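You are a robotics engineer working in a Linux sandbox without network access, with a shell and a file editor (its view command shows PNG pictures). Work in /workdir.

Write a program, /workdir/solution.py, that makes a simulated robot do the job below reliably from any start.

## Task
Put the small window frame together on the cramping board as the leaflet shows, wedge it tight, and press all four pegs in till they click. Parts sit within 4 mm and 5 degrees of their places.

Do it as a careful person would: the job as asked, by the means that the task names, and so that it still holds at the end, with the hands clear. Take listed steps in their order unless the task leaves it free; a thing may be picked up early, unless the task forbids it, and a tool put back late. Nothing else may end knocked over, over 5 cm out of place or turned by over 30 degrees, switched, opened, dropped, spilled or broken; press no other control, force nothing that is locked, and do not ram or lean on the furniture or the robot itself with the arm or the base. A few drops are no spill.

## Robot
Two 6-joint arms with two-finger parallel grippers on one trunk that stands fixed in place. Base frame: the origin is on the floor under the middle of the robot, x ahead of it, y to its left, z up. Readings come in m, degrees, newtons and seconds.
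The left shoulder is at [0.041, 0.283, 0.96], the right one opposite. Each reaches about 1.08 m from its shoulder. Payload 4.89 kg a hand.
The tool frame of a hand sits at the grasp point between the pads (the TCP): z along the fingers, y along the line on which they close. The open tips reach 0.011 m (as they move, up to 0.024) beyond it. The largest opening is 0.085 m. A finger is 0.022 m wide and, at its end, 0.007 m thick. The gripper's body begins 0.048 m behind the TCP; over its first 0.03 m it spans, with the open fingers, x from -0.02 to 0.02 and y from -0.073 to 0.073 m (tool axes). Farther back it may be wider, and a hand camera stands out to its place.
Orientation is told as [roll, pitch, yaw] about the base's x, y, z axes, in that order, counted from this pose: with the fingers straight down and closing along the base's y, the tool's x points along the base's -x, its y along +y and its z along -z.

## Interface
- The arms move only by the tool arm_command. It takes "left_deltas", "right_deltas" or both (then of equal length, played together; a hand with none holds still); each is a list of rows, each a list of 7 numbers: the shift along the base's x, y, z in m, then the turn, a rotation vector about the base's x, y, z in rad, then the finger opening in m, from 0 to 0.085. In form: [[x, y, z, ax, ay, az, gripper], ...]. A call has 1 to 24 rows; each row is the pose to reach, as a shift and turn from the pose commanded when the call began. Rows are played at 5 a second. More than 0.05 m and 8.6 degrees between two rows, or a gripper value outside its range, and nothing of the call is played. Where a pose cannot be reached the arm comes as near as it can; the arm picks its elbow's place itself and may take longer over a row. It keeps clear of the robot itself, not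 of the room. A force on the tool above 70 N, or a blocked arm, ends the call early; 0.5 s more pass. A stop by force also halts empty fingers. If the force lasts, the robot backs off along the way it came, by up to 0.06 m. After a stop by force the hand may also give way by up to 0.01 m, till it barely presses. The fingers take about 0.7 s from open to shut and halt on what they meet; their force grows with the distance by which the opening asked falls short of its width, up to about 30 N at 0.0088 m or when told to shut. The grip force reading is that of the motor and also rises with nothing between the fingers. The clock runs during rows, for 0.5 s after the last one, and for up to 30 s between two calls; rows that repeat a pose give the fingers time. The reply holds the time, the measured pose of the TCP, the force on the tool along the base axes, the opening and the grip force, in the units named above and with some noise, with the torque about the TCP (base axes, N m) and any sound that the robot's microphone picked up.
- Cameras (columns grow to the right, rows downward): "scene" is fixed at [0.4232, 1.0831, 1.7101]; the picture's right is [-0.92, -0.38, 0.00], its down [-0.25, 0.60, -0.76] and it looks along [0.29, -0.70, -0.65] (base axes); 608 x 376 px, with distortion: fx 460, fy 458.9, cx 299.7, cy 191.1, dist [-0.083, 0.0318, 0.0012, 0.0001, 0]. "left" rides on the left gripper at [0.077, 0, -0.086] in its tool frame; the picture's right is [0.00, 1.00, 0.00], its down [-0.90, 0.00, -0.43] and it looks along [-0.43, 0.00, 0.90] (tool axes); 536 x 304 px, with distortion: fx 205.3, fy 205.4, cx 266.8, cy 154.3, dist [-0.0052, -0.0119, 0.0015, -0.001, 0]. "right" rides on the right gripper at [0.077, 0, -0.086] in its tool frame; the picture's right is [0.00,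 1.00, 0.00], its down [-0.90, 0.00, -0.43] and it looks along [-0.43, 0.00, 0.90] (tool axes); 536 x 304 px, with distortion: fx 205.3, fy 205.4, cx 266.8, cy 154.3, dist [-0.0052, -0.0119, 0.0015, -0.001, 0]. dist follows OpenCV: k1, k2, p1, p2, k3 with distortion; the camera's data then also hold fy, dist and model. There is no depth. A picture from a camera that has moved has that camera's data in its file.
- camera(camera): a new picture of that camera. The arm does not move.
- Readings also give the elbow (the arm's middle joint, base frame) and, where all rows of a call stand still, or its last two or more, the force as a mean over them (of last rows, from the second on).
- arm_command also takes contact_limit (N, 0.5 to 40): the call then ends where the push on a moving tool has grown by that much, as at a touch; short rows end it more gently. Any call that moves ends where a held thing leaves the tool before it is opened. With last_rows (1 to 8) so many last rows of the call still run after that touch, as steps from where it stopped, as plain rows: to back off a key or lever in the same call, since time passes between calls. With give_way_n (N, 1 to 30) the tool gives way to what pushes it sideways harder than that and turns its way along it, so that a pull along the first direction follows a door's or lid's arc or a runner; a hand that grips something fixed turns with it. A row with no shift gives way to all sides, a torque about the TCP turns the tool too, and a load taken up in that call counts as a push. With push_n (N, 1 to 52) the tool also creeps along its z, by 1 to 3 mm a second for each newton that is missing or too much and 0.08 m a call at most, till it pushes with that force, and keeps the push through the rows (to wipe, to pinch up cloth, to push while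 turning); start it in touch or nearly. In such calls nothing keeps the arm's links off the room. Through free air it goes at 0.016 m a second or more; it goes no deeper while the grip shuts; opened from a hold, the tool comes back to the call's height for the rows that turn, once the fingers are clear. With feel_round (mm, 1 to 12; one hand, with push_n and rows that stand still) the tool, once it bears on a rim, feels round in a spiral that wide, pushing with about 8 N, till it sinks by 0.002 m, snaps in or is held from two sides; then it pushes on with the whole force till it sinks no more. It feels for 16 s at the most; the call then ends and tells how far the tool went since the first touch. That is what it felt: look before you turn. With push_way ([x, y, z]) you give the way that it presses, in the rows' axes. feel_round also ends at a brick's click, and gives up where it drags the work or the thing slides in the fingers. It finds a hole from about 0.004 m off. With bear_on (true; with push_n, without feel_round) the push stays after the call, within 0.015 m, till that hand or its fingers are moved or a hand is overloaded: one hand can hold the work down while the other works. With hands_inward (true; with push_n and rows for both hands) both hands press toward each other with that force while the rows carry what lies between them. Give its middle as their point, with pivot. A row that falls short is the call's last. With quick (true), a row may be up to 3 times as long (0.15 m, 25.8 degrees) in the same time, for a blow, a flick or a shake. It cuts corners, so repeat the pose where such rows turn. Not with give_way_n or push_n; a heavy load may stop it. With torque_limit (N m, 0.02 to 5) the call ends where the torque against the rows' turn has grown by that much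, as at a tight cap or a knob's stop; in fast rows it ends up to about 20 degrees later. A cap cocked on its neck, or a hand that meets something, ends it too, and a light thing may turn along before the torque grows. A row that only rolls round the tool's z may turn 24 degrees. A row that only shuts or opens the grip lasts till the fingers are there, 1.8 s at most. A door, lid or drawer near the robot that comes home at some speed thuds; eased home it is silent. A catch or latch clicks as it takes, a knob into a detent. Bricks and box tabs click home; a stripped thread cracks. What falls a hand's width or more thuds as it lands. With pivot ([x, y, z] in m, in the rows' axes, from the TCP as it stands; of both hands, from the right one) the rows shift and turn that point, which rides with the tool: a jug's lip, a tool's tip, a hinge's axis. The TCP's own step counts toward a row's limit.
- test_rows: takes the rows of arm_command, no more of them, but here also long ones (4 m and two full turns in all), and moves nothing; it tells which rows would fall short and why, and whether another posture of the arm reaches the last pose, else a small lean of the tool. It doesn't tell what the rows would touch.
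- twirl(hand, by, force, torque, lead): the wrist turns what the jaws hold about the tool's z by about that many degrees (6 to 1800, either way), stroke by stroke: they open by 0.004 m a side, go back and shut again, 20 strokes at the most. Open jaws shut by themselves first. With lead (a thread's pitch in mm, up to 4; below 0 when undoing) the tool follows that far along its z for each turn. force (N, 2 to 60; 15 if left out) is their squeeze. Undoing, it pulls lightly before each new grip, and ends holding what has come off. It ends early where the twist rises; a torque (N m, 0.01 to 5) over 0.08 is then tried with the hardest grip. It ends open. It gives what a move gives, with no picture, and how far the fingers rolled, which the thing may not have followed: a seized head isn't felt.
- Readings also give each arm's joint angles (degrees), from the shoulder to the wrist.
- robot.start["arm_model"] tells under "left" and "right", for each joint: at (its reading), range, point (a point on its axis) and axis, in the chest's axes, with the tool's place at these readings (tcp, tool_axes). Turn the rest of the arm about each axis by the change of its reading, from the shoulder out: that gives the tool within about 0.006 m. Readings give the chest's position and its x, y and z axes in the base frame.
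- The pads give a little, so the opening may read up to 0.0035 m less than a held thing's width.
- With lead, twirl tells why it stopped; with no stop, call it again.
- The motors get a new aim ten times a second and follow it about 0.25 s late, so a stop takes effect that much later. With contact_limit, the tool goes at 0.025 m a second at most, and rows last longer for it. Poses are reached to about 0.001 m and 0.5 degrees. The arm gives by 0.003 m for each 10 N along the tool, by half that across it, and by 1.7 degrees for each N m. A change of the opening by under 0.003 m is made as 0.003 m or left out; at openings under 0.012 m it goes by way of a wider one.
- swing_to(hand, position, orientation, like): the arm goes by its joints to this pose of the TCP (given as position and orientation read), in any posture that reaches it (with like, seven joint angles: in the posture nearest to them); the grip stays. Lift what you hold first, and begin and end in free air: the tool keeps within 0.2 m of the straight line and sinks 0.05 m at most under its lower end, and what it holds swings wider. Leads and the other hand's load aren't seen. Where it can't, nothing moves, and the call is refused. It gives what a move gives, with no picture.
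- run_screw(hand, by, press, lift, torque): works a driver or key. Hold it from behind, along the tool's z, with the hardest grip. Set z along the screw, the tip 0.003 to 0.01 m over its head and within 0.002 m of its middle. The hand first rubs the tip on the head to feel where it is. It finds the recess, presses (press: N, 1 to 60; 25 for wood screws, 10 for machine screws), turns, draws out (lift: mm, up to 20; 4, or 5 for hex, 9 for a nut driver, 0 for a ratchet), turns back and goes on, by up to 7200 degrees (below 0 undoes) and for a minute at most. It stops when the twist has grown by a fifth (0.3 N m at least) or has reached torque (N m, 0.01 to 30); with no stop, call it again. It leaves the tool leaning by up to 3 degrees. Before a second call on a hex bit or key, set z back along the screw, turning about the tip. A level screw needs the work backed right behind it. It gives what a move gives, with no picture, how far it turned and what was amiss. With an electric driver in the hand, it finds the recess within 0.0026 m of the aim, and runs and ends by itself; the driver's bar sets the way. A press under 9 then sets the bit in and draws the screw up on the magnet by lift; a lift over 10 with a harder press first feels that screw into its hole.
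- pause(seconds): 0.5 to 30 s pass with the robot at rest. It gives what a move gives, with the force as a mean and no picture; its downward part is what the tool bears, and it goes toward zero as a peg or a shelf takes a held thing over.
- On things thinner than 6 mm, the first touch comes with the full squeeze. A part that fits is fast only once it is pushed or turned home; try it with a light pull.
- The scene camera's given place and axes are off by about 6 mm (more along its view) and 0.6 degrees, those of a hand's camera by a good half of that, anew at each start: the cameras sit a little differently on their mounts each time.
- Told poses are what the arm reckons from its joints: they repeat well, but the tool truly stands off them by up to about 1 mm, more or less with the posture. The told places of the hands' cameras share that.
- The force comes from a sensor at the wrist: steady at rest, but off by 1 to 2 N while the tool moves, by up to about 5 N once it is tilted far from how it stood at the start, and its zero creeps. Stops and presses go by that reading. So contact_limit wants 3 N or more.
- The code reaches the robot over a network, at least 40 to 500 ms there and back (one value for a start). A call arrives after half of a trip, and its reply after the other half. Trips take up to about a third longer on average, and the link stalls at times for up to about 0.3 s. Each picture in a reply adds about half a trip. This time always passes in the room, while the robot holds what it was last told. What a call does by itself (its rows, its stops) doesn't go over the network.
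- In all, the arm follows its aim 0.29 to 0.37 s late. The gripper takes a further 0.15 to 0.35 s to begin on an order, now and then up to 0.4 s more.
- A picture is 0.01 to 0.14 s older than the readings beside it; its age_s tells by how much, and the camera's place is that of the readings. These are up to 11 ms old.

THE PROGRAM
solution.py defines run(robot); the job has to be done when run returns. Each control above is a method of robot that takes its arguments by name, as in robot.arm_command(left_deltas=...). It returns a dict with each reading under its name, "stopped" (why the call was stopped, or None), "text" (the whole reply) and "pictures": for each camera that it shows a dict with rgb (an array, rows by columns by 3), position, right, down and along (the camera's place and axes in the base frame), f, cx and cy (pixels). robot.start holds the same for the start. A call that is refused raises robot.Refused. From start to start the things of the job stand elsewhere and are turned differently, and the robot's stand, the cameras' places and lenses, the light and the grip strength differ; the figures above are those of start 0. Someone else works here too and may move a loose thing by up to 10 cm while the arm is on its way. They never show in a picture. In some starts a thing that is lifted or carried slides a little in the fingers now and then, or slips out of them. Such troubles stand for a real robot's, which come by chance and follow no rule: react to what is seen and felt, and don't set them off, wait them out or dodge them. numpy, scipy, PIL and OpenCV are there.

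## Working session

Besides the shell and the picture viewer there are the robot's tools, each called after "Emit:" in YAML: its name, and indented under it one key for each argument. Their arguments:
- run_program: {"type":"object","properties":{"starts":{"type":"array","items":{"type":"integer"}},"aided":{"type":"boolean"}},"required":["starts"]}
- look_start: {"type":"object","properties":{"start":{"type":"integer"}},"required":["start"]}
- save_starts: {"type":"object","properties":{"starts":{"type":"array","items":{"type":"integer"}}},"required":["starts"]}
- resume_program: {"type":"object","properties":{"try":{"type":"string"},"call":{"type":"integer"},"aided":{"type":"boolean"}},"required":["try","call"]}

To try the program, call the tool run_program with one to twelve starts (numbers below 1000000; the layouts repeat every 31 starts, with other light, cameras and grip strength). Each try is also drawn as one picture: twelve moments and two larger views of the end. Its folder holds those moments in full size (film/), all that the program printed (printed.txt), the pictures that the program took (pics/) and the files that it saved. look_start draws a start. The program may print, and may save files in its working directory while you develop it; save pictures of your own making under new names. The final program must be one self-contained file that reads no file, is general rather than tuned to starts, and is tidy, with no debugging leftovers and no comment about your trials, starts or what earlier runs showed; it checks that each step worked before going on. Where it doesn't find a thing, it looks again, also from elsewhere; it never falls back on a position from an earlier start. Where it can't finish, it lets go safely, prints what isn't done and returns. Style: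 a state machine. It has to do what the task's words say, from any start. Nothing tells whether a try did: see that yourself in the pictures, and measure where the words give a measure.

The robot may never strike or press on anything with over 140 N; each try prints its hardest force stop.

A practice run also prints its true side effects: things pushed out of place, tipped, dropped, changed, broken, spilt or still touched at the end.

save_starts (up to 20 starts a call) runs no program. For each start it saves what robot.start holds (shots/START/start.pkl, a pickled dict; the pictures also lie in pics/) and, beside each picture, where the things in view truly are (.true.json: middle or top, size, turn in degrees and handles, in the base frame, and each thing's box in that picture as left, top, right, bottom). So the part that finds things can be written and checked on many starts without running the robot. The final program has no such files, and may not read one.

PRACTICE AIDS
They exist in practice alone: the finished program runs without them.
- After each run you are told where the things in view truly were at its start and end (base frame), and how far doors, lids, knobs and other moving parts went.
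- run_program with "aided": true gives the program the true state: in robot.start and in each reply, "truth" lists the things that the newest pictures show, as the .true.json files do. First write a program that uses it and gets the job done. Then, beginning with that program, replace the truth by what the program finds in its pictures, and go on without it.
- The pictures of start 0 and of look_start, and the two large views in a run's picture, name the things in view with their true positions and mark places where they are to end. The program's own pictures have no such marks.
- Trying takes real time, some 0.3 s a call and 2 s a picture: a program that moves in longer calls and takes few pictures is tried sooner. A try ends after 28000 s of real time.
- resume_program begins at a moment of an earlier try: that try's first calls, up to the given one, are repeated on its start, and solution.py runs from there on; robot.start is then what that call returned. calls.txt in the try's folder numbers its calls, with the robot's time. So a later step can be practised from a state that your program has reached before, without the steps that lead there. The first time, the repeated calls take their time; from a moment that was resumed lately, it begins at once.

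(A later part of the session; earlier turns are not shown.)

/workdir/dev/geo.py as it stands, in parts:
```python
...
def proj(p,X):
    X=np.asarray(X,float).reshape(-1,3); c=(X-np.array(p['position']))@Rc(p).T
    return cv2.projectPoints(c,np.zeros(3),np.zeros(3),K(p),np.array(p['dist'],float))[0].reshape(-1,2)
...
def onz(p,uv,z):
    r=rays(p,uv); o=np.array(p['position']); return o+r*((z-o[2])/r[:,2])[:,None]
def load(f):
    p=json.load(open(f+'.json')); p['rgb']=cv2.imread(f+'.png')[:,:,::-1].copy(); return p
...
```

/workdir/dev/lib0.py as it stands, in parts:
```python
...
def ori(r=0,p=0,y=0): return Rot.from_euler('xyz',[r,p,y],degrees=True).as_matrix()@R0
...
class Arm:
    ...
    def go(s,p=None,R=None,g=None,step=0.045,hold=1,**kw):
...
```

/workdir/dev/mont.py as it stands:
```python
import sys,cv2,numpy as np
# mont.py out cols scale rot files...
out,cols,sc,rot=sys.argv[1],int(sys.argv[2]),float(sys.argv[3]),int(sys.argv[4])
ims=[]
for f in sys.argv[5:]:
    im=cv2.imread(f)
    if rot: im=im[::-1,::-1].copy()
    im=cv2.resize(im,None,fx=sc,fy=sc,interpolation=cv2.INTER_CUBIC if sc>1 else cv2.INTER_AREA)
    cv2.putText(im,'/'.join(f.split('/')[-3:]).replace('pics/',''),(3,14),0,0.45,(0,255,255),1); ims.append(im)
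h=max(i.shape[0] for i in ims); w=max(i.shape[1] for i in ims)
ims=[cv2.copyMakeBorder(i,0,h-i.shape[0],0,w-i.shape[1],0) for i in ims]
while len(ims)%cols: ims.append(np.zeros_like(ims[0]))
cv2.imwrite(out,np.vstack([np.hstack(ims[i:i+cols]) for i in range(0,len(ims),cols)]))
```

View /workdir/v/a.png

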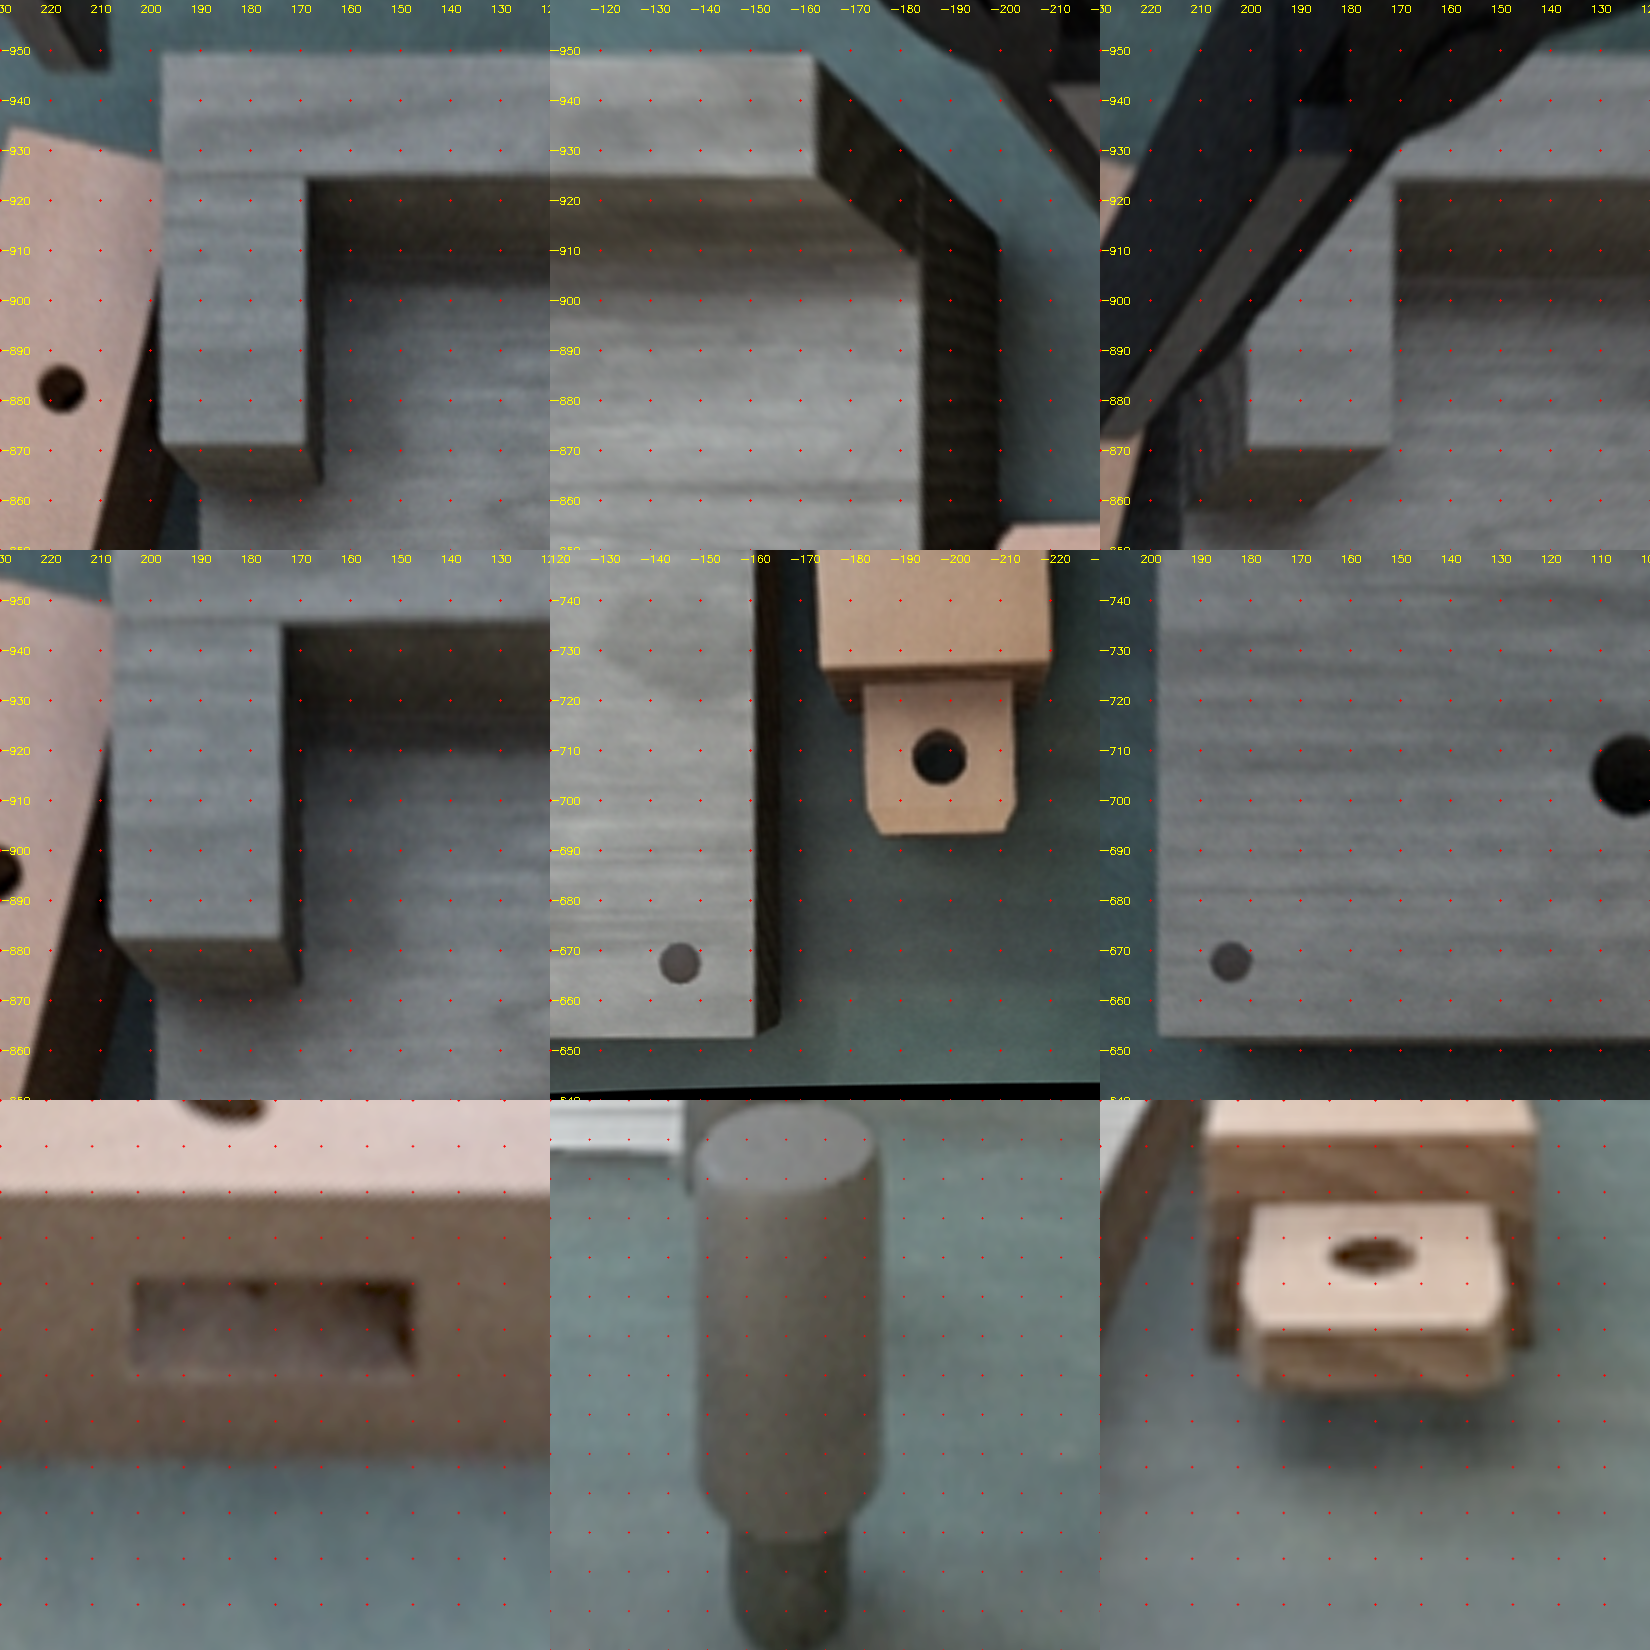

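```bash
cd /workdir; cat dev/lib0.py > solution.py; cat >> solution.py <<'E'
B=np.array([0.8023,0.0189,0.762])
def ext(w): return 0.011+np.sqrt(0.0575**2-(w/2-0.0055)**2)-0.044
def T(yaw,t=0): return ori(0,-t,yaw)
def tip(p,R,w): return np.array(p)-R[:,2]*ext(w)
def run(robot):
    L=Arm(robot,'left'); Rr=Arm(robot,'right')
    def say(tag,A,rep):
        h=A.h; extra=[l for l in rep['text'].split('\n') if not l.startswith(('time','left_','right_','chest','left joints','right joints'))]
        print(tag,rep['time'],rep[h+'_position'],'cmd',np.round(A.p,4),'F',rep[h+'_ft_force'],'T',rep[h+'_ft_torque'],'w',rep[h+'_width'],rep[h+'_finger_force'],extra,[k for k in rep if 'sound' in k])
    def truth(A,name):
        r=robot.camera(camera=A.h); ts=[t for t in r['truth'] if t['name']==name]
        print([(t['centre'],t['yaw'],t['tilt']) for t in ts]); return ts
    def near(A,name,p):
        return min(truth(A,name),key=lambda t:np.linalg.norm(np.array(t['centre'][:2])-p[:2]))
    up=lambda h:np.array([0,0,h])
    def pick(A,name,p,w,yaw,t,ztip,m=0.006):
        R=T(yaw,t); A.go([p[0],p[1],max(A.p[2],0.87)],R,w+2*m); A.go([p[0],p[1],0.83])
        c=near(A,name,p)['centre']; q=tip([c[0],c[1],ztip],R,w)
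        A.go([q[0],q[1],0.83]); say('down',A,A.go(q,step=0.01)); say('grip',A,A.go(g=0,hold=2)); say('lift',A,A.go(q+up(0.07),step=0.02)); truth(A,name)
        return q-np.array(c)
    # far stile
    pick(L,'frame stile',[0.797,0.356],0.04,1,12,0.749)
    R=T(-90,12); q=tip(B+[0.085,-0.006,0.009],R,0.04)
    L.go([0.8,0.25,q[2]+0.05]); L.go([0.8,0.1,q[2]+0.05],R); L.go(q+up(0.04)); say('above',L,L.go(q+up(0.003),step=0.01,hold=2)); truth(L,'frame stile')
    say('set',L,L.go(q,step=0.001,hold=3)); say('side',L,L.go(q+[0,0.01,0],step=0.001,contact_limit=5)); say('open',L,L.go(g=0.052,hold=2))
    L.go(L.p+up(0.05)); truth(L,'frame stile')
    R=T(0,12); q=tip(B+[0.045,0,0.010],R,0.06); L.go(q+up(0.05),R,0.06); L.go(q,step=0.01)
    say('push',L,L.go(q+[0.04,0,0],step=0.002,contact_limit=10)); say('rest',L,L.go(hold=3)); L.go(q); L.go(q+up(0.08)); truth(L,'frame stile')
    L.go([0.65,0.4,0.95],T(0))
    # rails
    for p,yaw,y,t in (([0.728,-0.336],47,0.095,25),([0.76,-0.2],2,-0.095,10)):
        pick(Rr,'frame rail',p,0.044,yaw,t,0.749+0.005*(t>20),m=0.003)
        R=T(0,t); q=tip(B+[0.030-0.04,y,0.009+0.005*(t>20)],R,0.044)
        Rr.go([0.76,y,q[2]+0.05],R); Rr.go(q+up(0.003),step=0.01); say('set',Rr,Rr.go(q,step=0.001,hold=3)); truth(Rr,'frame rail')
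        for dx in (0.012,0.02,0.03,0.04,0.043): 
            rep=Rr.go(q+[dx,0,0],step=0.002,hold=2,contact_limit=15); say('in',Rr,rep)
        say('open',Rr,Rr.go(g=0.06,hold=2)); Rr.go(Rr.p+up(0.07)); truth(Rr,'frame rail')
    Rr.go([0.65,-0.35,0.95],T(0))
    # near stile
    pick(L,'frame stile',[0.801,0.255],0.04,-14,0,0.749)
    R=T(90,0); q=tip(B+[-0.045-0.04,0,0.009],R,0.04)
    L.go([0.72,0.1,q[2]+0.05],R); L.go(q+up(0.04)); L.go(q+up(0.003),step=0.01); say('set',L,L.go(q,step=0.001,hold=3)); truth(L,'frame stile')
    for dx in (0.012,0.02,0.03,0.04,0.043): say('in',L,L.go(q+[dx,0,0],step=0.002,hold=2,contact_limit=20))
    say('open',L,L.go(g=0.06,hold=2)); L.go(L.p+up(0.08)); truth(L,'frame stile'); truth(L,'frame rail')
    L.go([0.65,0.4,0.95],T(0))
    # leaflet
    R=ori(0,-52,0); Rr.go([0.85,-0.2,0.95],R)
    for p in ([1.04,-0.1,0.87],[1.06,-0.1,0.84]): Rr.go(p); robot.camera(camera='right')
    Rr.go([0.85,-0.2,0.95])
E
```

```text
(no output)
```

Emit:
run_program:
  starts: [0]
  aided: true

```text
start 0: the program ran to its end; ended at 163 s after 96 calls; force stops 0; side effects: none; picture: runs/006_start0/film.png
truly, at the start (base frame, m): frame stile middle [0.801, 0.255, 0.755], turned 166.0 degrees; frame rail middle [0.723, -0.202, 0.755], turned -178.0 degrees; cramp wedge middle [0.73, 0.524, 0.752], turned -32.0 degrees; frame stile middle [0.797, 0.356, 0.755], turned -179.0 degrees; frame rail middle [0.728, -0.336, 0.755], turned 47.0 degrees; cramp wedge middle [0.875, 0.472, 0.752], turned 18.0 degrees; round dog middle [1.006, -0.205, 0.77], turned 105.0 degrees; round dog middle [0.94, -0.216, 0.77], turned -174.0 degrees; frame peg middle [0.881, -0.275, 0.773], turned -13.0 degrees; frame peg middle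 [0.871, -0.318, 0.773], turned -13.0 degrees; frame peg middle [0.861, -0.361, 0.773], turned -13.0 degrees; frame peg middle [0.851, -0.404, 0.773], turned -13.0 degrees
truly, at the end (base frame, m): frame stile middle [0.801, 0.255, 0.755], turned 167.0 degrees; frame rail middle [0.833, -0.076, 0.777], turned 180.0 degrees; cramp wedge middle [0.73, 0.524, 0.752], turned -32.0 degrees; frame stile middle [0.908, 0.018, 0.777], turned 90.0 degrees; frame rail middle [0.728, -0.336, 0.755], turned 47.0 degrees; cramp wedge middle [0.875, 0.472, 0.752], turned 18.0 degrees; round dog middle [1.006, -0.205, 0.77], turned 105.0 degrees; round dog middle [0.94, -0.216, 0.77], turned -174.0 degrees; frame peg middle [0.881, -0.275, 0.773], turned -13.0 degrees; frame peg middle [0.871, -0.318, 0.773], turned -13.0 degrees; frame peg middle [0.861, -0.361, 0.773], turned -13.0 degrees; frame peg middle [0.851, -0.404, 0.773], turned -13.0 degrees; peg block middle [0.889, -0.345, 0.752], turned -103.0 degrees; baluster middle [0.738, 0.73, 0.829], turned -90.0 degrees; leaflet middle [1.145, 0.011, 0.873], turned -92.0 degrees; drilled block middle [0.738, 0.73, 0.752], turned -90.0 degrees
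truly, parts that move: power switch turns from 0 (shut) to 90 (open) degrees: 90 at the start, 90 to 90 on the way, 90 at the end
ip 125.6 [0.8013, 0.2545, 0.7712] cmd [0.801  0.255  0.7716] F [-0.3, -0.1, 0.7] T [-0.07, -0.23, -0.04] w 0.0401 29.8 ['hardest press of base, trunk or arm so far: 62 N', 'stops so far: 1'] []
STOP stopped in row 5 (left hand): the held thing left the tool; the commanded pose is now the measured one ['chest position: [0.0001, -0.0001, 0.9599]', 'chest axes: [[1.0, 0.0, 0.0], [0.0, 1.0, 0.0], [0.0, 0.0, 1.0]]', 'hardest press of base, trunk or arm so far: 62 N', 'stops so far: 1', 'stopped in row 5 (left hand): the held thing left the tool; the commanded pose is now the measured one']
lift 127.1 [0.8009, 0.2544, 0.8412] cmd [0.8009 0.2544 0.8412] F [0.0, 0.0, -0.5] T [-0.02, 0.01, -0.01] w 0.0259 1.4 ['hardest press of base, trunk or arm so far: 62 N', 'stops so far: 1', 'stopped in row 5 (left hand): the held thing left the tool; the commanded pose is now the measured one'] []
[([0.801, 0.255, 0.755], 167.0, 0), ([0.908, 0.018, 0.777], 90.0, 0)]
set 136.2 [0.7174, 0.019, 0.7936] cmd [0.7173 0.0189 0.7936] F [-0.3, -0.2, 0.5] T [0.02, -0.05, 0.02] w 0.0 21.4 ['hardest press of base, trunk or arm so far: 62 N', 'stops so far: 1'] []
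[([0.801, 0.255, 0.755], 167.0, 0), ([0.908, 0.018, 0.777], 90.0, 0)]
in 139.1 [0.7291, 0.0191, 0.7937] cmd [0.7293 0.0189 0.7936] F [-0.3, -0.2, 0.2] T [0.02, -0.05, 0.02] w 0.0 20.8 ['hardest press of base, trunk or arm so far: 62 N', 'stops so far: 1'] []
in 141.2 [0.7369, 0.0191, 0.7939] cmd [0.7373 0.0189 0.7936] F [-0.6, 0.1, 0.0] T [-0.04, -0.08, 0.01] w 0.0 21.6 ['hardest press of base, trunk or arm so far: 62 N', 'stops so far: 1'] []
in 143.6 [0.747, 0.0186, 0.7934] cmd [0.7473 0.0189 0.7936] F [-0.5, 0.1, 0.0] T [-0.02, -0.06, 0.02] w 0.0 21.9 ['hardest press of base, trunk or arm so far: 62 N', 'stops so far: 1'] []
in 145.9 [0.7571, 0.0189, 0.7937] cmd [0.7573 0.0189 0.7936] F [-0.4, -0.2, 0.1] T [0.02, -0.06, 0.02] w 0.0 21.4 ['hardest press of base, trunk or arm so far: 62 N', 'stops so far: 1'] []
in 147.5 [0.7604, 0.0192, 0.7937] cmd [0.7603 0.0189 0.7936] F [-0.6, 0.2, -0.1] T [-0.04, -0.08, 0.01] w 0.0 21.8 ['hardest press of base, trunk or arm so far: 62 N', 'stops so far: 1'] []
open 149.7 [0.7604, 0.0192, 0.7938] cmd [0.7603 0.0189 0.7936] F [-0.4, 0.1, 0.2] T [-0.02, -0.05, 0.01] w 0.0605 0.0 ['hardest press of base, trunk or arm so far: 62 N', 'stops so far: 1'] []
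[([0.801, 0.255, 0.755], 167.0, 0), ([0.908, 0.018, 0.777], 90.0, 0)]
[([0.833, -0.076, 0.777], 180.0, 0), ([0.728, -0.336, 0.755], 47.0, 0)]
```

```bash
cd /workdir; cat $(ls -d runs/* | tail -1)/printed.txt
```

```text
[([0.801, 0.255, 0.755], 166.0, 0), ([0.797, 0.356, 0.755], -179.0, 0)]
down 7.8 [0.7927, 0.3563, 0.7712] cmd [0.7923 0.3559 0.7711] F [-0.1, 0.4, 1.5] T [-0.04, 0.03, -0.02] w 0.0523 0.0 [] []
grip 10.2 [0.7925, 0.356, 0.7713] cmd [0.7923 0.3559 0.7711] F [0.3, 0.3, 2.1] T [-0.03, 0.31, -0.05] w 0.0401 30.0 [] []
lift 12.0 [0.792, 0.3562, 0.8403] cmd [0.7923 0.3559 0.8411] F [0.0, 0.0, -1.5] T [0.0, 0.03, -0.02] w 0.0401 29.7 [] []
[([0.801, 0.255, 0.755], 166.0, 0), ([0.796, 0.357, 0.824], -179.0, 0)]
above 20.9 [0.8875, 0.0171, 0.796] cmd [0.8873 0.0176 0.7961] F [0.2, 0.5, -2.7] T [-0.11, 0.03, 0.01] w 0.0401 29.6 [] []
[([0.801, 0.255, 0.755], 166.0, 0), ([0.888, 0.013, 0.779], 90.0, 0)]
set 23.3 [0.8874, 0.0176, 0.7935] cmd [0.8873 0.0176 0.7931] F [-0.1, 0.2, -2.1] T [-0.31, 0.07, -0.01] w 0.0401 29.5 [] []
STOP stopped in row 11 (left hand): the force on the tool changed by as much as was asked; the commanded pose now lies on the row's line, as far along as the tool got ['right_elbow: [0.055, -0.4139, 1.3849]', "left joints allow a turn about the tool's z of: [100.0, -250.0]", 'chest position: [0.0001, -0.0001, 0.9599]', 'chest axes: [[1.0, 0.0, 0.0], [0.0, 1.0, 0.0], [0.0, 0.0, 1.0]]', "stopped in row 11 (left hand): the force on the tool changed by as much as was asked; the commanded pose now lies on the row's line, as far along as the tool got"]
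side 26.2 [0.8871, 0.0244, 0.7935] cmd [0.8871 0.0244 0.7935] F [0.6, -0.7, -0.6] T [-0.18, 0.02, -0.12] w 0.0401 29.0 ["stopped in row 11 (left hand): the force on the tool changed by as much as was asked; the commanded pose now lies on the row's line, as far along as the tool got"] []
open 28.0 [0.8871, 0.0244, 0.7935] cmd [0.8871 0.0244 0.7935] F [-0.1, 0.6, -0.8] T [-0.13, -0.01, 0.01] w 0.0523 0.1 [] []
[([0.801, 0.255, 0.755], 166.0, 0), ([0.887, 0.02, 0.777], 90.0, 0)]
STOP stopped in row 19 (left hand): the force on the tool changed by as much as was asked; the commanded pose now lies on the row's line, as far along as the tool got ['right_elbow: [0.055, -0.4139, 1.3849]', "left joints allow a turn about the tool's z of: [190.0, -150.0]", 'chest position: [0.0001, -0.0001, 0.9599]', 'chest axes: [[1.0, 0.0, 0.0], [0.0, 1.0, 0.0], [0.0, 0.0, 1.0]]', "stopped in row 19 (left hand): the force on the tool changed by as much as was asked; the commanded pose now lies on the row's line, as far along as the tool got"]
push 39.6 [0.873, 0.0191, 0.7899] cmd [0.873  0.0191 0.7899] F [-1.1, 0.4, 0.4] T [-0.02, 0.07, -0.05] w 0.0605 0.0 ["stopped in row 19 (left hand): the force on the tool changed by as much as was asked; the commanded pose now lies on the row's line, as far along as the tool got"] []
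rest 41.2 [0.873, 0.0192, 0.79] cmd [0.873  0.0191 0.7899] F [0.0, 0.1, 0.7] T [-0.02, 0.05, -0.01] w 0.0605 0.1 [] []
[([0.801, 0.255, 0.755], 166.0, 0), ([0.908, 0.02, 0.777], 90.0, 0)]
[([0.723, -0.202, 0.755], -178.0, 0), ([0.728, -0.336, 0.755], 47.0, 0)]
STOP stopped in row 6 (right hand): the arm was blocked (forearm on something outside); the commanded pose is now the measured one ['chest position: [0.0001, -0.0, 0.9599]', 'chest axes: [[1.0, -0.0001, 0.0], [0.0001, 1.0, -0.0001], [0.0, 0.0001, 1.0]]', 'hardest press of base, trunk or arm so far: 62 N', 'stops so far: 1', 'stopped in row 6 (right hand): the arm was blocked (forearm on something outside); the commanded pose is now the measured one']
down 55.4 [0.7325, -0.3336, 0.8075] cmd [ 0.7325 -0.3336  0.8075] F [0.4, -1.0, 0.4] T [0.13, 0.08, 0.05] w 0.0504 0.1 ['the right forearm leant on something, up to 63 N', 'hardest press of base, trunk or arm so far: 62 N', 'stops so far: 1', 'stopped in row 6 (right hand): the arm was blocked (forearm on something outside); the commanded pose is now the measured one'] []
grip 57.6 [0.7326, -0.3333, 0.8075] cmd [ 0.7325 -0.3336  0.8075] F [0.0, -1.1, 0.8] T [0.12, 0.05, 0.05] w 0.0 24.3 ['hardest press of base, trunk or arm so far: 62 N', 'stops so far: 1'] []
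lift 58.9 [0.7217, -0.3423, 0.8436] cmd [ 0.7216 -0.3428  0.844 ] F [0.4, -0.6, 0.3] T [0.11, 0.07, 0.04] w 0.0 24.0 ['hardest press of base, trunk or arm so far: 62 N', 'stops so far: 1'] []
[([0.723, -0.202, 0.755], -178.0, 0), ([0.728, -0.336, 0.755], 47.0, 0)]
set 66.5 [0.7832, 0.1139, 0.7963] cmd [0.783  0.1139 0.796 ] F [0.0, -0.3, 0.3] T [0.03, 0.01, 0.03] w 0.0 23.8 ['hardest press of base, trunk or arm so far: 62 N', 'stops so far: 1'] []
[([0.723, -0.202, 0.755], -178.0, 0), ([0.728, -0.336, 0.755], 47.0, 0)]
in 69.3 [0.7948, 0.1137, 0.7959] cmd [0.795  0.1139 0.796 ] F [-1.3, -0.1, 0.7] T [0.0, -0.15, -0.01] w 0.0 24.3 ['hardest press of base, trunk or arm so far: 62 N', 'stops so far: 1'] []
in 71.4 [0.803, 0.1139, 0.7956] cmd [0.803  0.1139 0.796 ] F [-1.0, -0.9, 0.0] T [0.12, -0.16, 0.05] w 0.0 23.4 ['hardest press of base, trunk or arm so far: 62 N', 'stops so far: 1'] []
in 73.8 [0.8134, 0.1142, 0.7962] cmd [0.813  0.1139 0.796 ] F [-0.7, -0.2, 0.6] T [0.03, -0.09, 0.04] w 0.0 23.9 ['hardest press of base, trunk or arm so far: 62 N', 'stops so far: 1'] []
in 76.2 [0.8225, 0.1135, 0.7964] cmd [0.823  0.1139 0.796 ] F [-0.3, -0.6, 0.2] T [0.08, -0.03, 0.03] w 0.0 24.2 ['hardest press of base, trunk or arm so far: 62 N', 'stops so far: 1'] []
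in 77.7 [0.8261, 0.114, 0.7958] cmd [0.826  0.1139 0.796 ] F [-0.8, -0.5, 0.3] T [0.07, -0.09, 0.04] w 0.0 24.4 ['hardest press of base, trunk or arm so far: 62 N', 'stops so far: 1'] []
open 79.7 [0.8261, 0.114, 0.7959] cmd [0.826  0.1139 0.796 ] F [-0.6, -0.1, 0.5] T [0.01, -0.06, 0.02] w 0.06 0.1 ['hardest press of base, trunk or arm so far: 62 N', 'stops so far: 1'] []
[([0.723, -0.202, 0.755], -178.0, 0), ([0.728, -0.336, 0.755], 47.0, 0)]
[([0.723, -0.202, 0.755], -178.0, 0), ([0.728, -0.336, 0.755], 47.0, 0)]
down 88.5 [0.7194, -0.2025, 0.7707] cmd [ 0.7192 -0.2021  0.7707] F [0.5, 0.3, 0.4] T [-0.03, 0.08, 0.0] w 0.0499 0.1 ['hardest press of base, trunk or arm so far: 62 N', 'stops so far: 1'] []
grip 90.3 [0.7194, -0.2025, 0.771] cmd [ 0.7192 -0.2021  0.7707] F [0.1, -0.1, 0.5] T [0.05, 0.11, 0.02] w 0.0439 29.2 ['hardest press of base, trunk or arm so far: 62 N', 'stops so far: 1'] []
lift 92.2 [0.719, -0.2024, 0.8404] cmd [ 0.7192 -0.2021  0.8407] F [0.1, -0.1, -0.7] T [0.03, 0.01, 0.01] w 0.0439 29.5 ['hardest press of base, trunk or arm so far: 62 N', 'stops so far: 1'] []
[([0.723, -0.202, 0.825], -178.0, 0), ([0.728, -0.336, 0.755], 47.0, 0)]
set 98.3 [0.7889, -0.0762, 0.7929] cmd [ 0.7885 -0.0761  0.7927] F [0.2, 0.3, 0.5] T [-0.05, -0.02, 0.0] w 0.0439 29.6 ['hardest press of base, trunk or arm so far: 62 N', 'stops so far: 1'] []
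[([0.792, -0.076, 0.777], 180.0, 0), ([0.728, -0.336, 0.755], 47.0, 0)]
in 101.1 [0.8006, -0.0763, 0.7928] cmd [ 0.8005 -0.0761  0.7927] F [-0.6, -0.7, 0.8] T [0.09, -0.06, 0.02] w 0.0439 29.0 ['hardest press of base, trunk or arm so far: 62 N', 'stops so far: 1'] []
in 103.3 [0.8082, -0.0758, 0.7928] cmd [ 0.8085 -0.0761  0.7927] F [0.1, 0.2, 0.4] T [0.02, 0.02, 0.02] w 0.0439 29.8 ['hardest press of base, trunk or arm so far: 62 N', 'stops so far: 1'] []
in 105.7 [0.8189, -0.0761, 0.7929] cmd [ 0.8185 -0.0761  0.7927] F [-1.6, -0.8, 3.3] T [0.03, 0.28, 0.11] w 0.0439 29.4 ['hardest press of base, trunk or arm so far: 62 N', 'stops so far: 1'] []
in 108.0 [0.8281, -0.0762, 0.7927] cmd [ 0.8285 -0.0761  0.7927] F [0.6, -0.2, 0.4] T [0.04, -0.01, 0.01] w 0.0439 29.4 ['hardest press of base, trunk or arm so far: 62 N', 'stops so far: 1'] []
in 109.6 [0.8295, -0.0761, 0.7926] cmd [ 0.8315 -0.0761  0.7927] F [-5.3, -0.7, 1.2] T [0.11, -0.07, 0.12] w 0.0439 29.9 ['hardest press of base, trunk or arm so far: 62 N', 'stops so far: 1'] []
open 112.0 [0.8294, -0.0762, 0.7926] cmd [ 0.8315 -0.0761  0.7927] F [0.3, 0.6, 0.5] T [-0.09, 0.07, 0.01] w 0.0605 0.1 ['hardest press of base, trunk or arm so far: 62 N', 'stops so far: 1'] []
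[([0.833, -0.076, 0.777], 180.0, 0), ([0.728, -0.336, 0.755], 47.0, 0)]
[([0.801, 0.255, 0.755], 166.0, 0), ([0.908, 0.018, 0.777], 90.0, 0)]
down 123.2 [0.8012, 0.2545, 0.7711] cmd [0.801  0.255  0.7716] F [-0.3, -0.5, 0.8] T [0.06, -0.05, 0.01] w 0.0523 0.1 ['hardest press of base, trunk or arm so far: 62 N', 'stops so far: 1'] []
grip 125.6 [0.8013, 0.2545, 0.7712] cmd [0.801  0.255  0.7716] F [-0.3, -0.1, 0.7] T [-0.07, -0.23, -0.04] w 0.0401 29.8 ['hardest press of base, trunk or arm so far: 62 N', 'stops so far: 1'] []
STOP stopped in row 5 (left hand): the held thing left the tool; the commanded pose is now the measured one ['chest position: [0.0001, -0.0001, 0.9599]', 'chest axes: [[1.0, 0.0, 0.0], [0.0, 1.0, 0.0], [0.0, 0.0, 1.0]]', 'hardest press of base, trunk or arm so far: 62 N', 'stops so far: 1', 'stopped in row 5 (left hand): the held thing left the tool; the commanded pose is now the measured one']
lift 127.1 [0.8009, 0.2544, 0.8412] cmd [0.8009 0.2544 0.8412] F [0.0, 0.0, -0.5] T [-0.02, 0.01, -0.01] w 0.0259 1.4 ['hardest press of base, trunk or arm so far: 62 N', 'stops so far: 1', 'stopped in row 5 (left hand): the held thing left the tool; the commanded pose is now the measured one'] []
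[([0.801, 0.255, 0.755], 167.0, 0), ([0.908, 0.018, 0.777], 90.0, 0)]
set 136.2 [0.7174, 0.019, 0.7936] cmd [0.7173 0.0189 0.7936] F [-0.3, -0.2, 0.5] T [0.02, -0.05, 0.02] w 0.0 21.4 ['hardest press of base, trunk or arm so far: 62 N', 'stops so far: 1'] []
[([0.801, 0.255, 0.755], 167.0, 0), ([0.908, 0.018, 0.777], 90.0, 0)]
in 139.1 [0.7291, 0.0191, 0.7937] cmd [0.7293 0.0189 0.7936] F [-0.3, -0.2, 0.2] T [0.02, -0.05, 0.02] w 0.0 20.8 ['hardest press of base, trunk or arm so far: 62 N', 'stops so far: 1'] []
in 141.2 [0.7369, 0.0191, 0.7939] cmd [0.7373 0.0189 0.7936] F [-0.6, 0.1, 0.0] T [-0.04, -0.08, 0.01] w 0.0 21.6 ['hardest press of base, trunk or arm so far: 62 N', 'stops so far: 1'] []
in 143.6 [0.747, 0.0186, 0.7934] cmd [0.7473 0.0189 0.7936] F [-0.5, 0.1, 0.0] T [-0.02, -0.06, 0.02] w 0.0 21.9 ['hardest press of base, trunk or arm so far: 62 N', 'stops so far: 1'] []
in 145.9 [0.7571, 0.0189, 0.7937] cmd [0.7573 0.0189 0.7936] F [-0.4, -0.2, 0.1] T [0.02, -0.06, 0.02] w 0.0 21.4 ['hardest press of base, trunk or arm so far: 62 N', 'stops so far: 1'] []
in 147.5 [0.7604, 0.0192, 0.7937] cmd [0.7603 0.0189 0.7936] F [-0.6, 0.2, -0.1] T [-0.04, -0.08, 0.01] w 0.0 21.8 ['hardest press of base, trunk or arm so far: 62 N', 'stops so far: 1'] []
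open 149.7 [0.7604, 0.0192, 0.7938] cmd [0.7603 0.0189 0.7936] F [-0.4, 0.1, 0.2] T [-0.02, -0.05, 0.01] w 0.0605 0.0 ['hardest press of base, trunk or arm so far: 62 N', 'stops so far: 1'] []
[([0.801, 0.255, 0.755], 167.0, 0), ([0.908, 0.018, 0.777], 90.0, 0)]
[([0.833, -0.076, 0.777], 180.0, 0), ([0.728, -0.336, 0.755], 47.0, 0)]
```

```bash
cd /workdir/dev; python3 - <<'E'
from geo import *
ims=[]
for s,c in ((0,'right'),(0,'scene'),(4,'scene'),(17,'scene'),(9,'scene'),(14,'scene')):
    d=pickle.load(open(f'../shots/{s}/start.pkl','rb')); p=d['pictures'][c]
    im=cv2.resize((255*(p['rgb'][:,:,::-1]/255.)**0.7).astype('u1'),None,fx=1.5,fy=1.5,interpolation=cv2.INTER_CUBIC)
    im=cv2.copyMakeBorder(im,0,564-im.shape[0],0,912-im.shape[1],0)
    off={0:(0,0),4:(0,0),17:(0.05,0),9:(0,0.05),14:(0,0.05)}[s]
    x0,x1,y0,y1=0.42,0.52,-0.66,-0.56
    for x in (x0,x1):
        for y in (y0,y1):
            uv=proj(p,[[x+off[0],y+off[1],z] for z in np.linspace(0,1.0 if c!='scene' else 1.3,14)])*1.5+0.25
            for a in uv: cv2.circle(im,(int(a[0]),int(a[1])),2,(0,0,255) if y==y1 and x==x1 else (0,255,255) if y==y1 else (255,0,0),-1)
    ims.append(im)
cv2.imwrite('../v/a.png',np.vstack([np.hstack(ims[i*2:i*2+2]) for i in range(3)]))
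E
```

```text
(no output)
```

View /workdir/v/a.png

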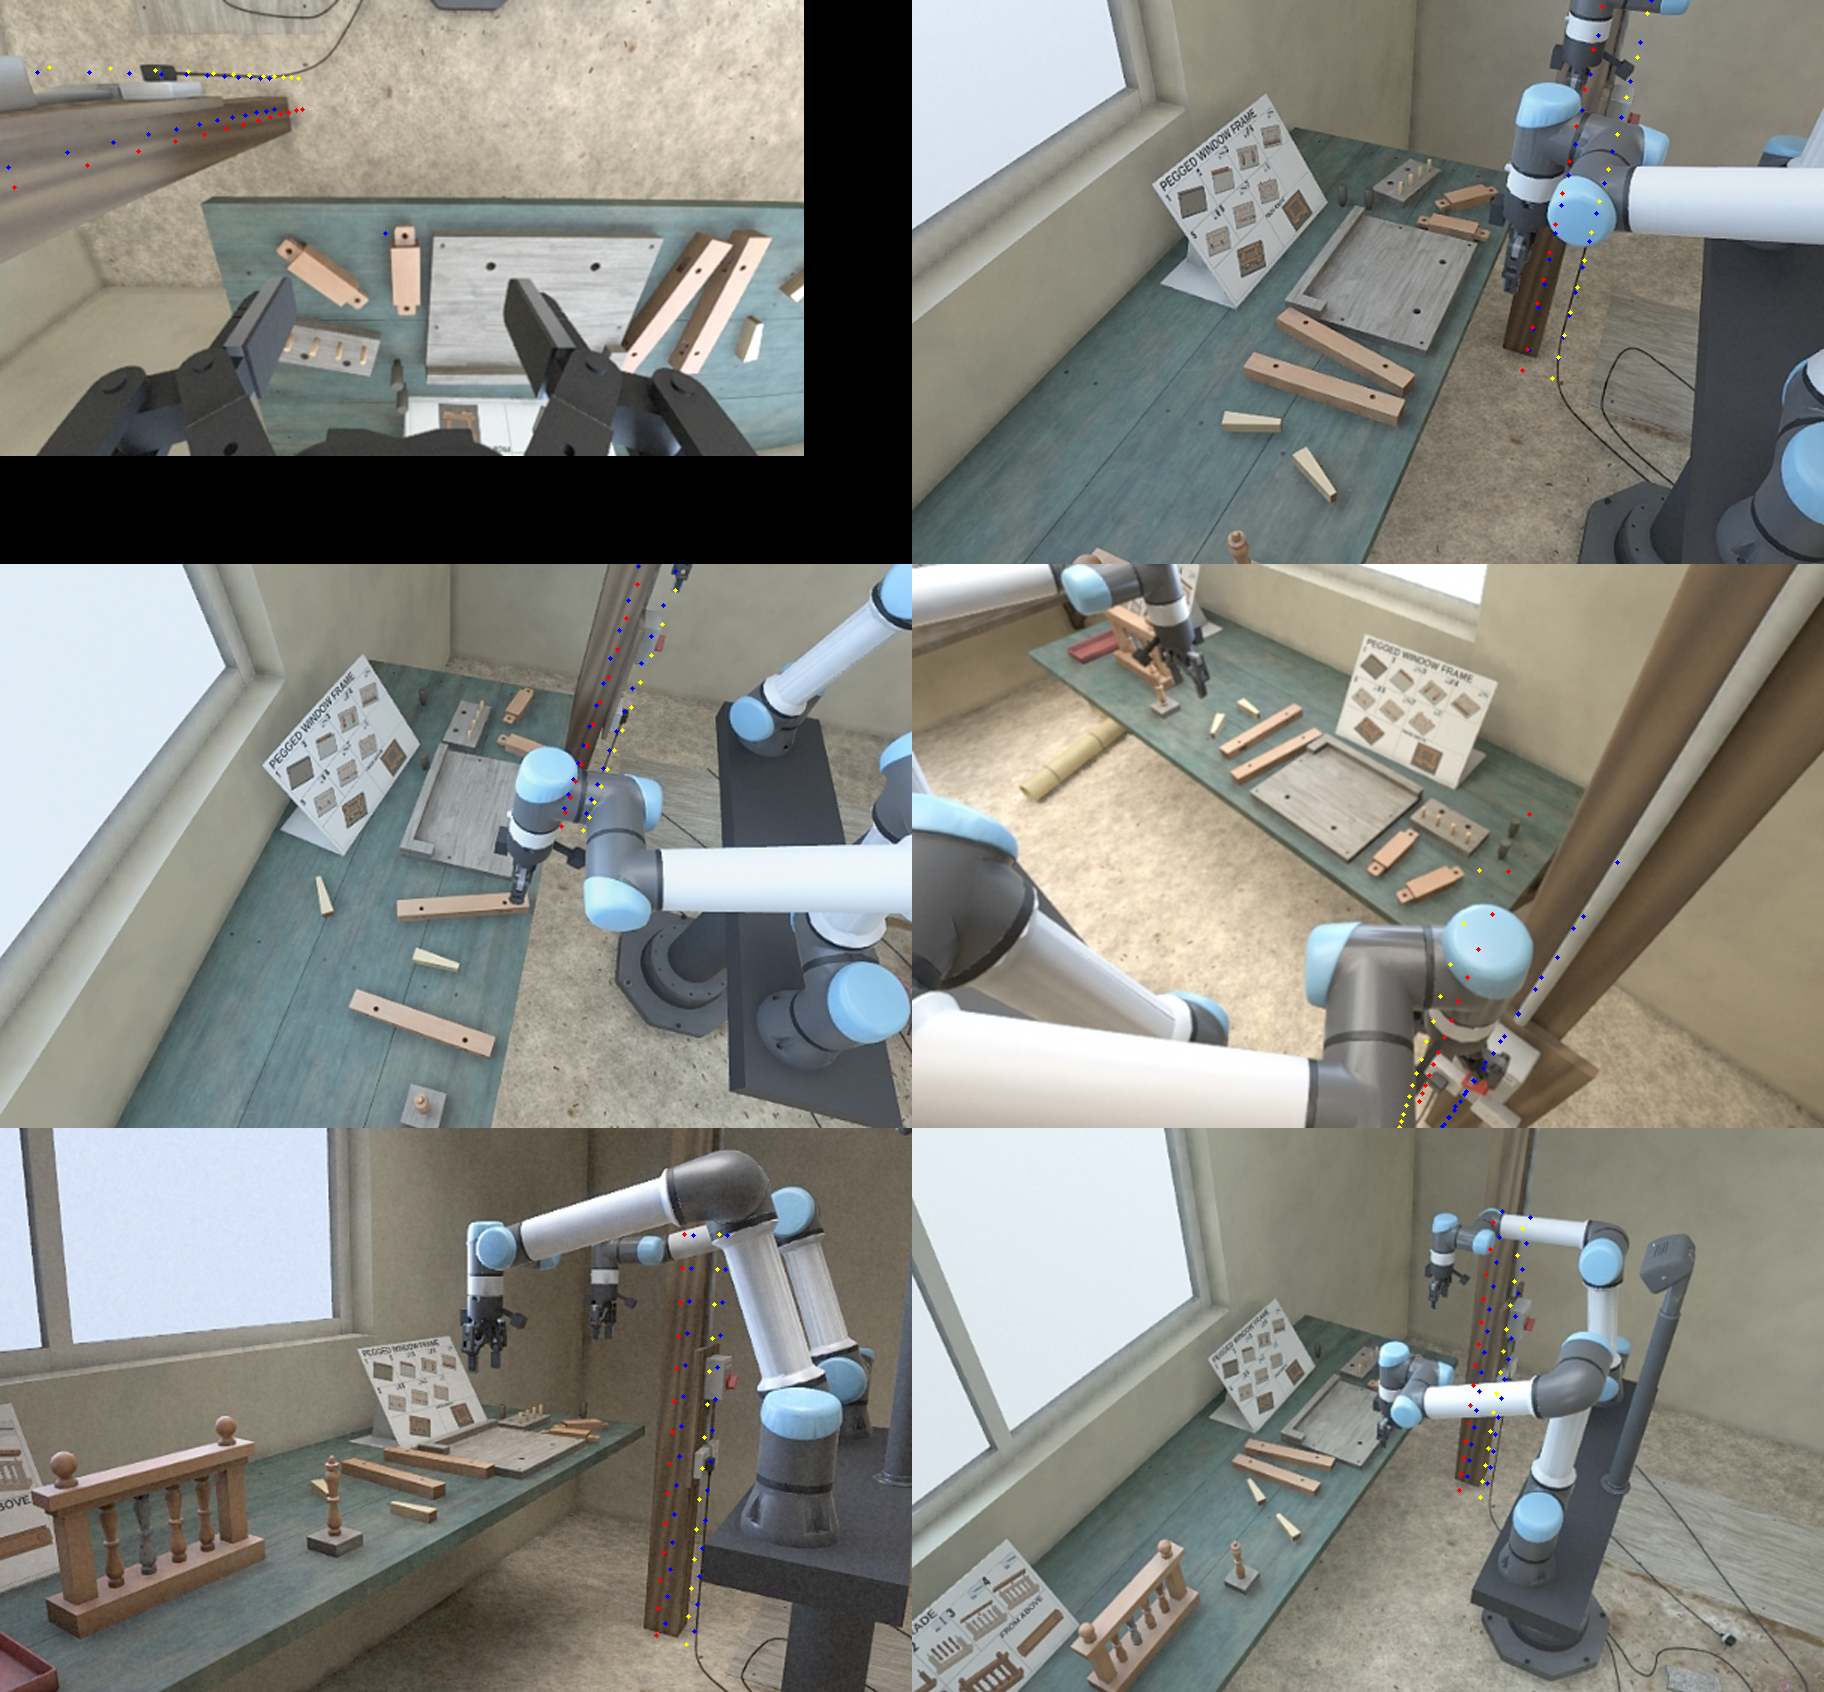

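```bash
cd /workdir/dev; python3 - <<'E'
from geo import *
d=pickle.load(open(f'../shots/0/start.pkl','rb')); p=d['pictures']['right']
f=lambda u,v:((u-0.25)/1.5,(v-0.25)/1.5)
print(onz(p,[f(289,97),f(291,130)],0))
p=d['pictures']['scene']; print(onz(p,[(140+1018/4,40+768/4),(140+1107/4,40+792/4)],0))
p=pickle.load(open(f'../shots/9/start.pkl','rb'))['pictures']['scene']; print(onz(p,[f(646,1628-1128),f(679,1636-1128)],0)-[0,0.05,0])
p=pickle.load(open(f'../shots/14/start.pkl','rb'))['pictures']['scene']; print(onz(p,[f(1455-912,1480-1128),f(1481-912,1487-1128)],0)-[0,0.05,0])
for s in range(0,32):
    d=pickle.load(open(f'../shots/{s}/start.pkl','rb'))
    if abs(d['right_orientation'][2])+abs(d['left_orientation'][2])>1 or d['right_position'][0]<0.5: print(s,d['right_position'],d['right_orientation'],d['right_joint angles'],d['left_orientation'])
E
cd ..; python3 dev/mont.py v/a.png 2 1.5 1 $(ls runs/006_start0/pics/*right.png | tail -2) ; python3 dev/mont.py v/b.png 3 1 0 runs/006_start0/film/04*.png shots/27/pics/000_right.png shots/17/pics/000_right.png; cat runs/006_start0/calls.txt | sed -n 30,42p
```

```text
[[ 0.47931479 -0.60316606  0.        ]
 [ 0.59116645 -0.61280086  0.        ]]
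[[ 6.03272671e-01 -6.36725539e-01  0.00000000e+00]
 [ 4.86955688e-01 -6.38125615e-01  2.22044605e-16]]
[[ 0.56681109 -0.59195196  0.        ]
 [ 0.45575348 -0.59964672  0.        ]]
[[ 0.56234898 -0.61100915  0.        ]
 [ 0.44008439 -0.62370653  0.        ]]
4 [0.4285, -0.5658, 1.1267] [0.0, 0.0, 0.0] [-41.4, -16.3, 0.0, 106.1, 89.8, 90.0, -41.4] [0.0, 0.0, 0.1]
17 [0.3952, -0.6159, 1.0248] [0.0, 0.0, 0.0] [-50.5, -15.6, 0.0, 120.7, 105.2, 90.0, -50.5] [0.0, 0.0, 0.0]
27 [0.4238, -0.5824, 0.9998] [0.0, -0.1, 0.0] [-43.7, -12.8, 0.0, 122.6, 109.9, 90.0, -43.7] [0.0, 0.0, 0.0]
30 52.8 s arm_command
31 55.4 s arm_command
32 57.6 s arm_command
33 58.9 s arm_command
34 59.1 s camera
35 62.1 s arm_command
36 64.3 s arm_command
37 66.5 s arm_command
38 66.6 s camera
39 69.3 s arm_command
40 71.4 s arm_command
41 73.8 s arm_command
42 76.2 s arm_command
```

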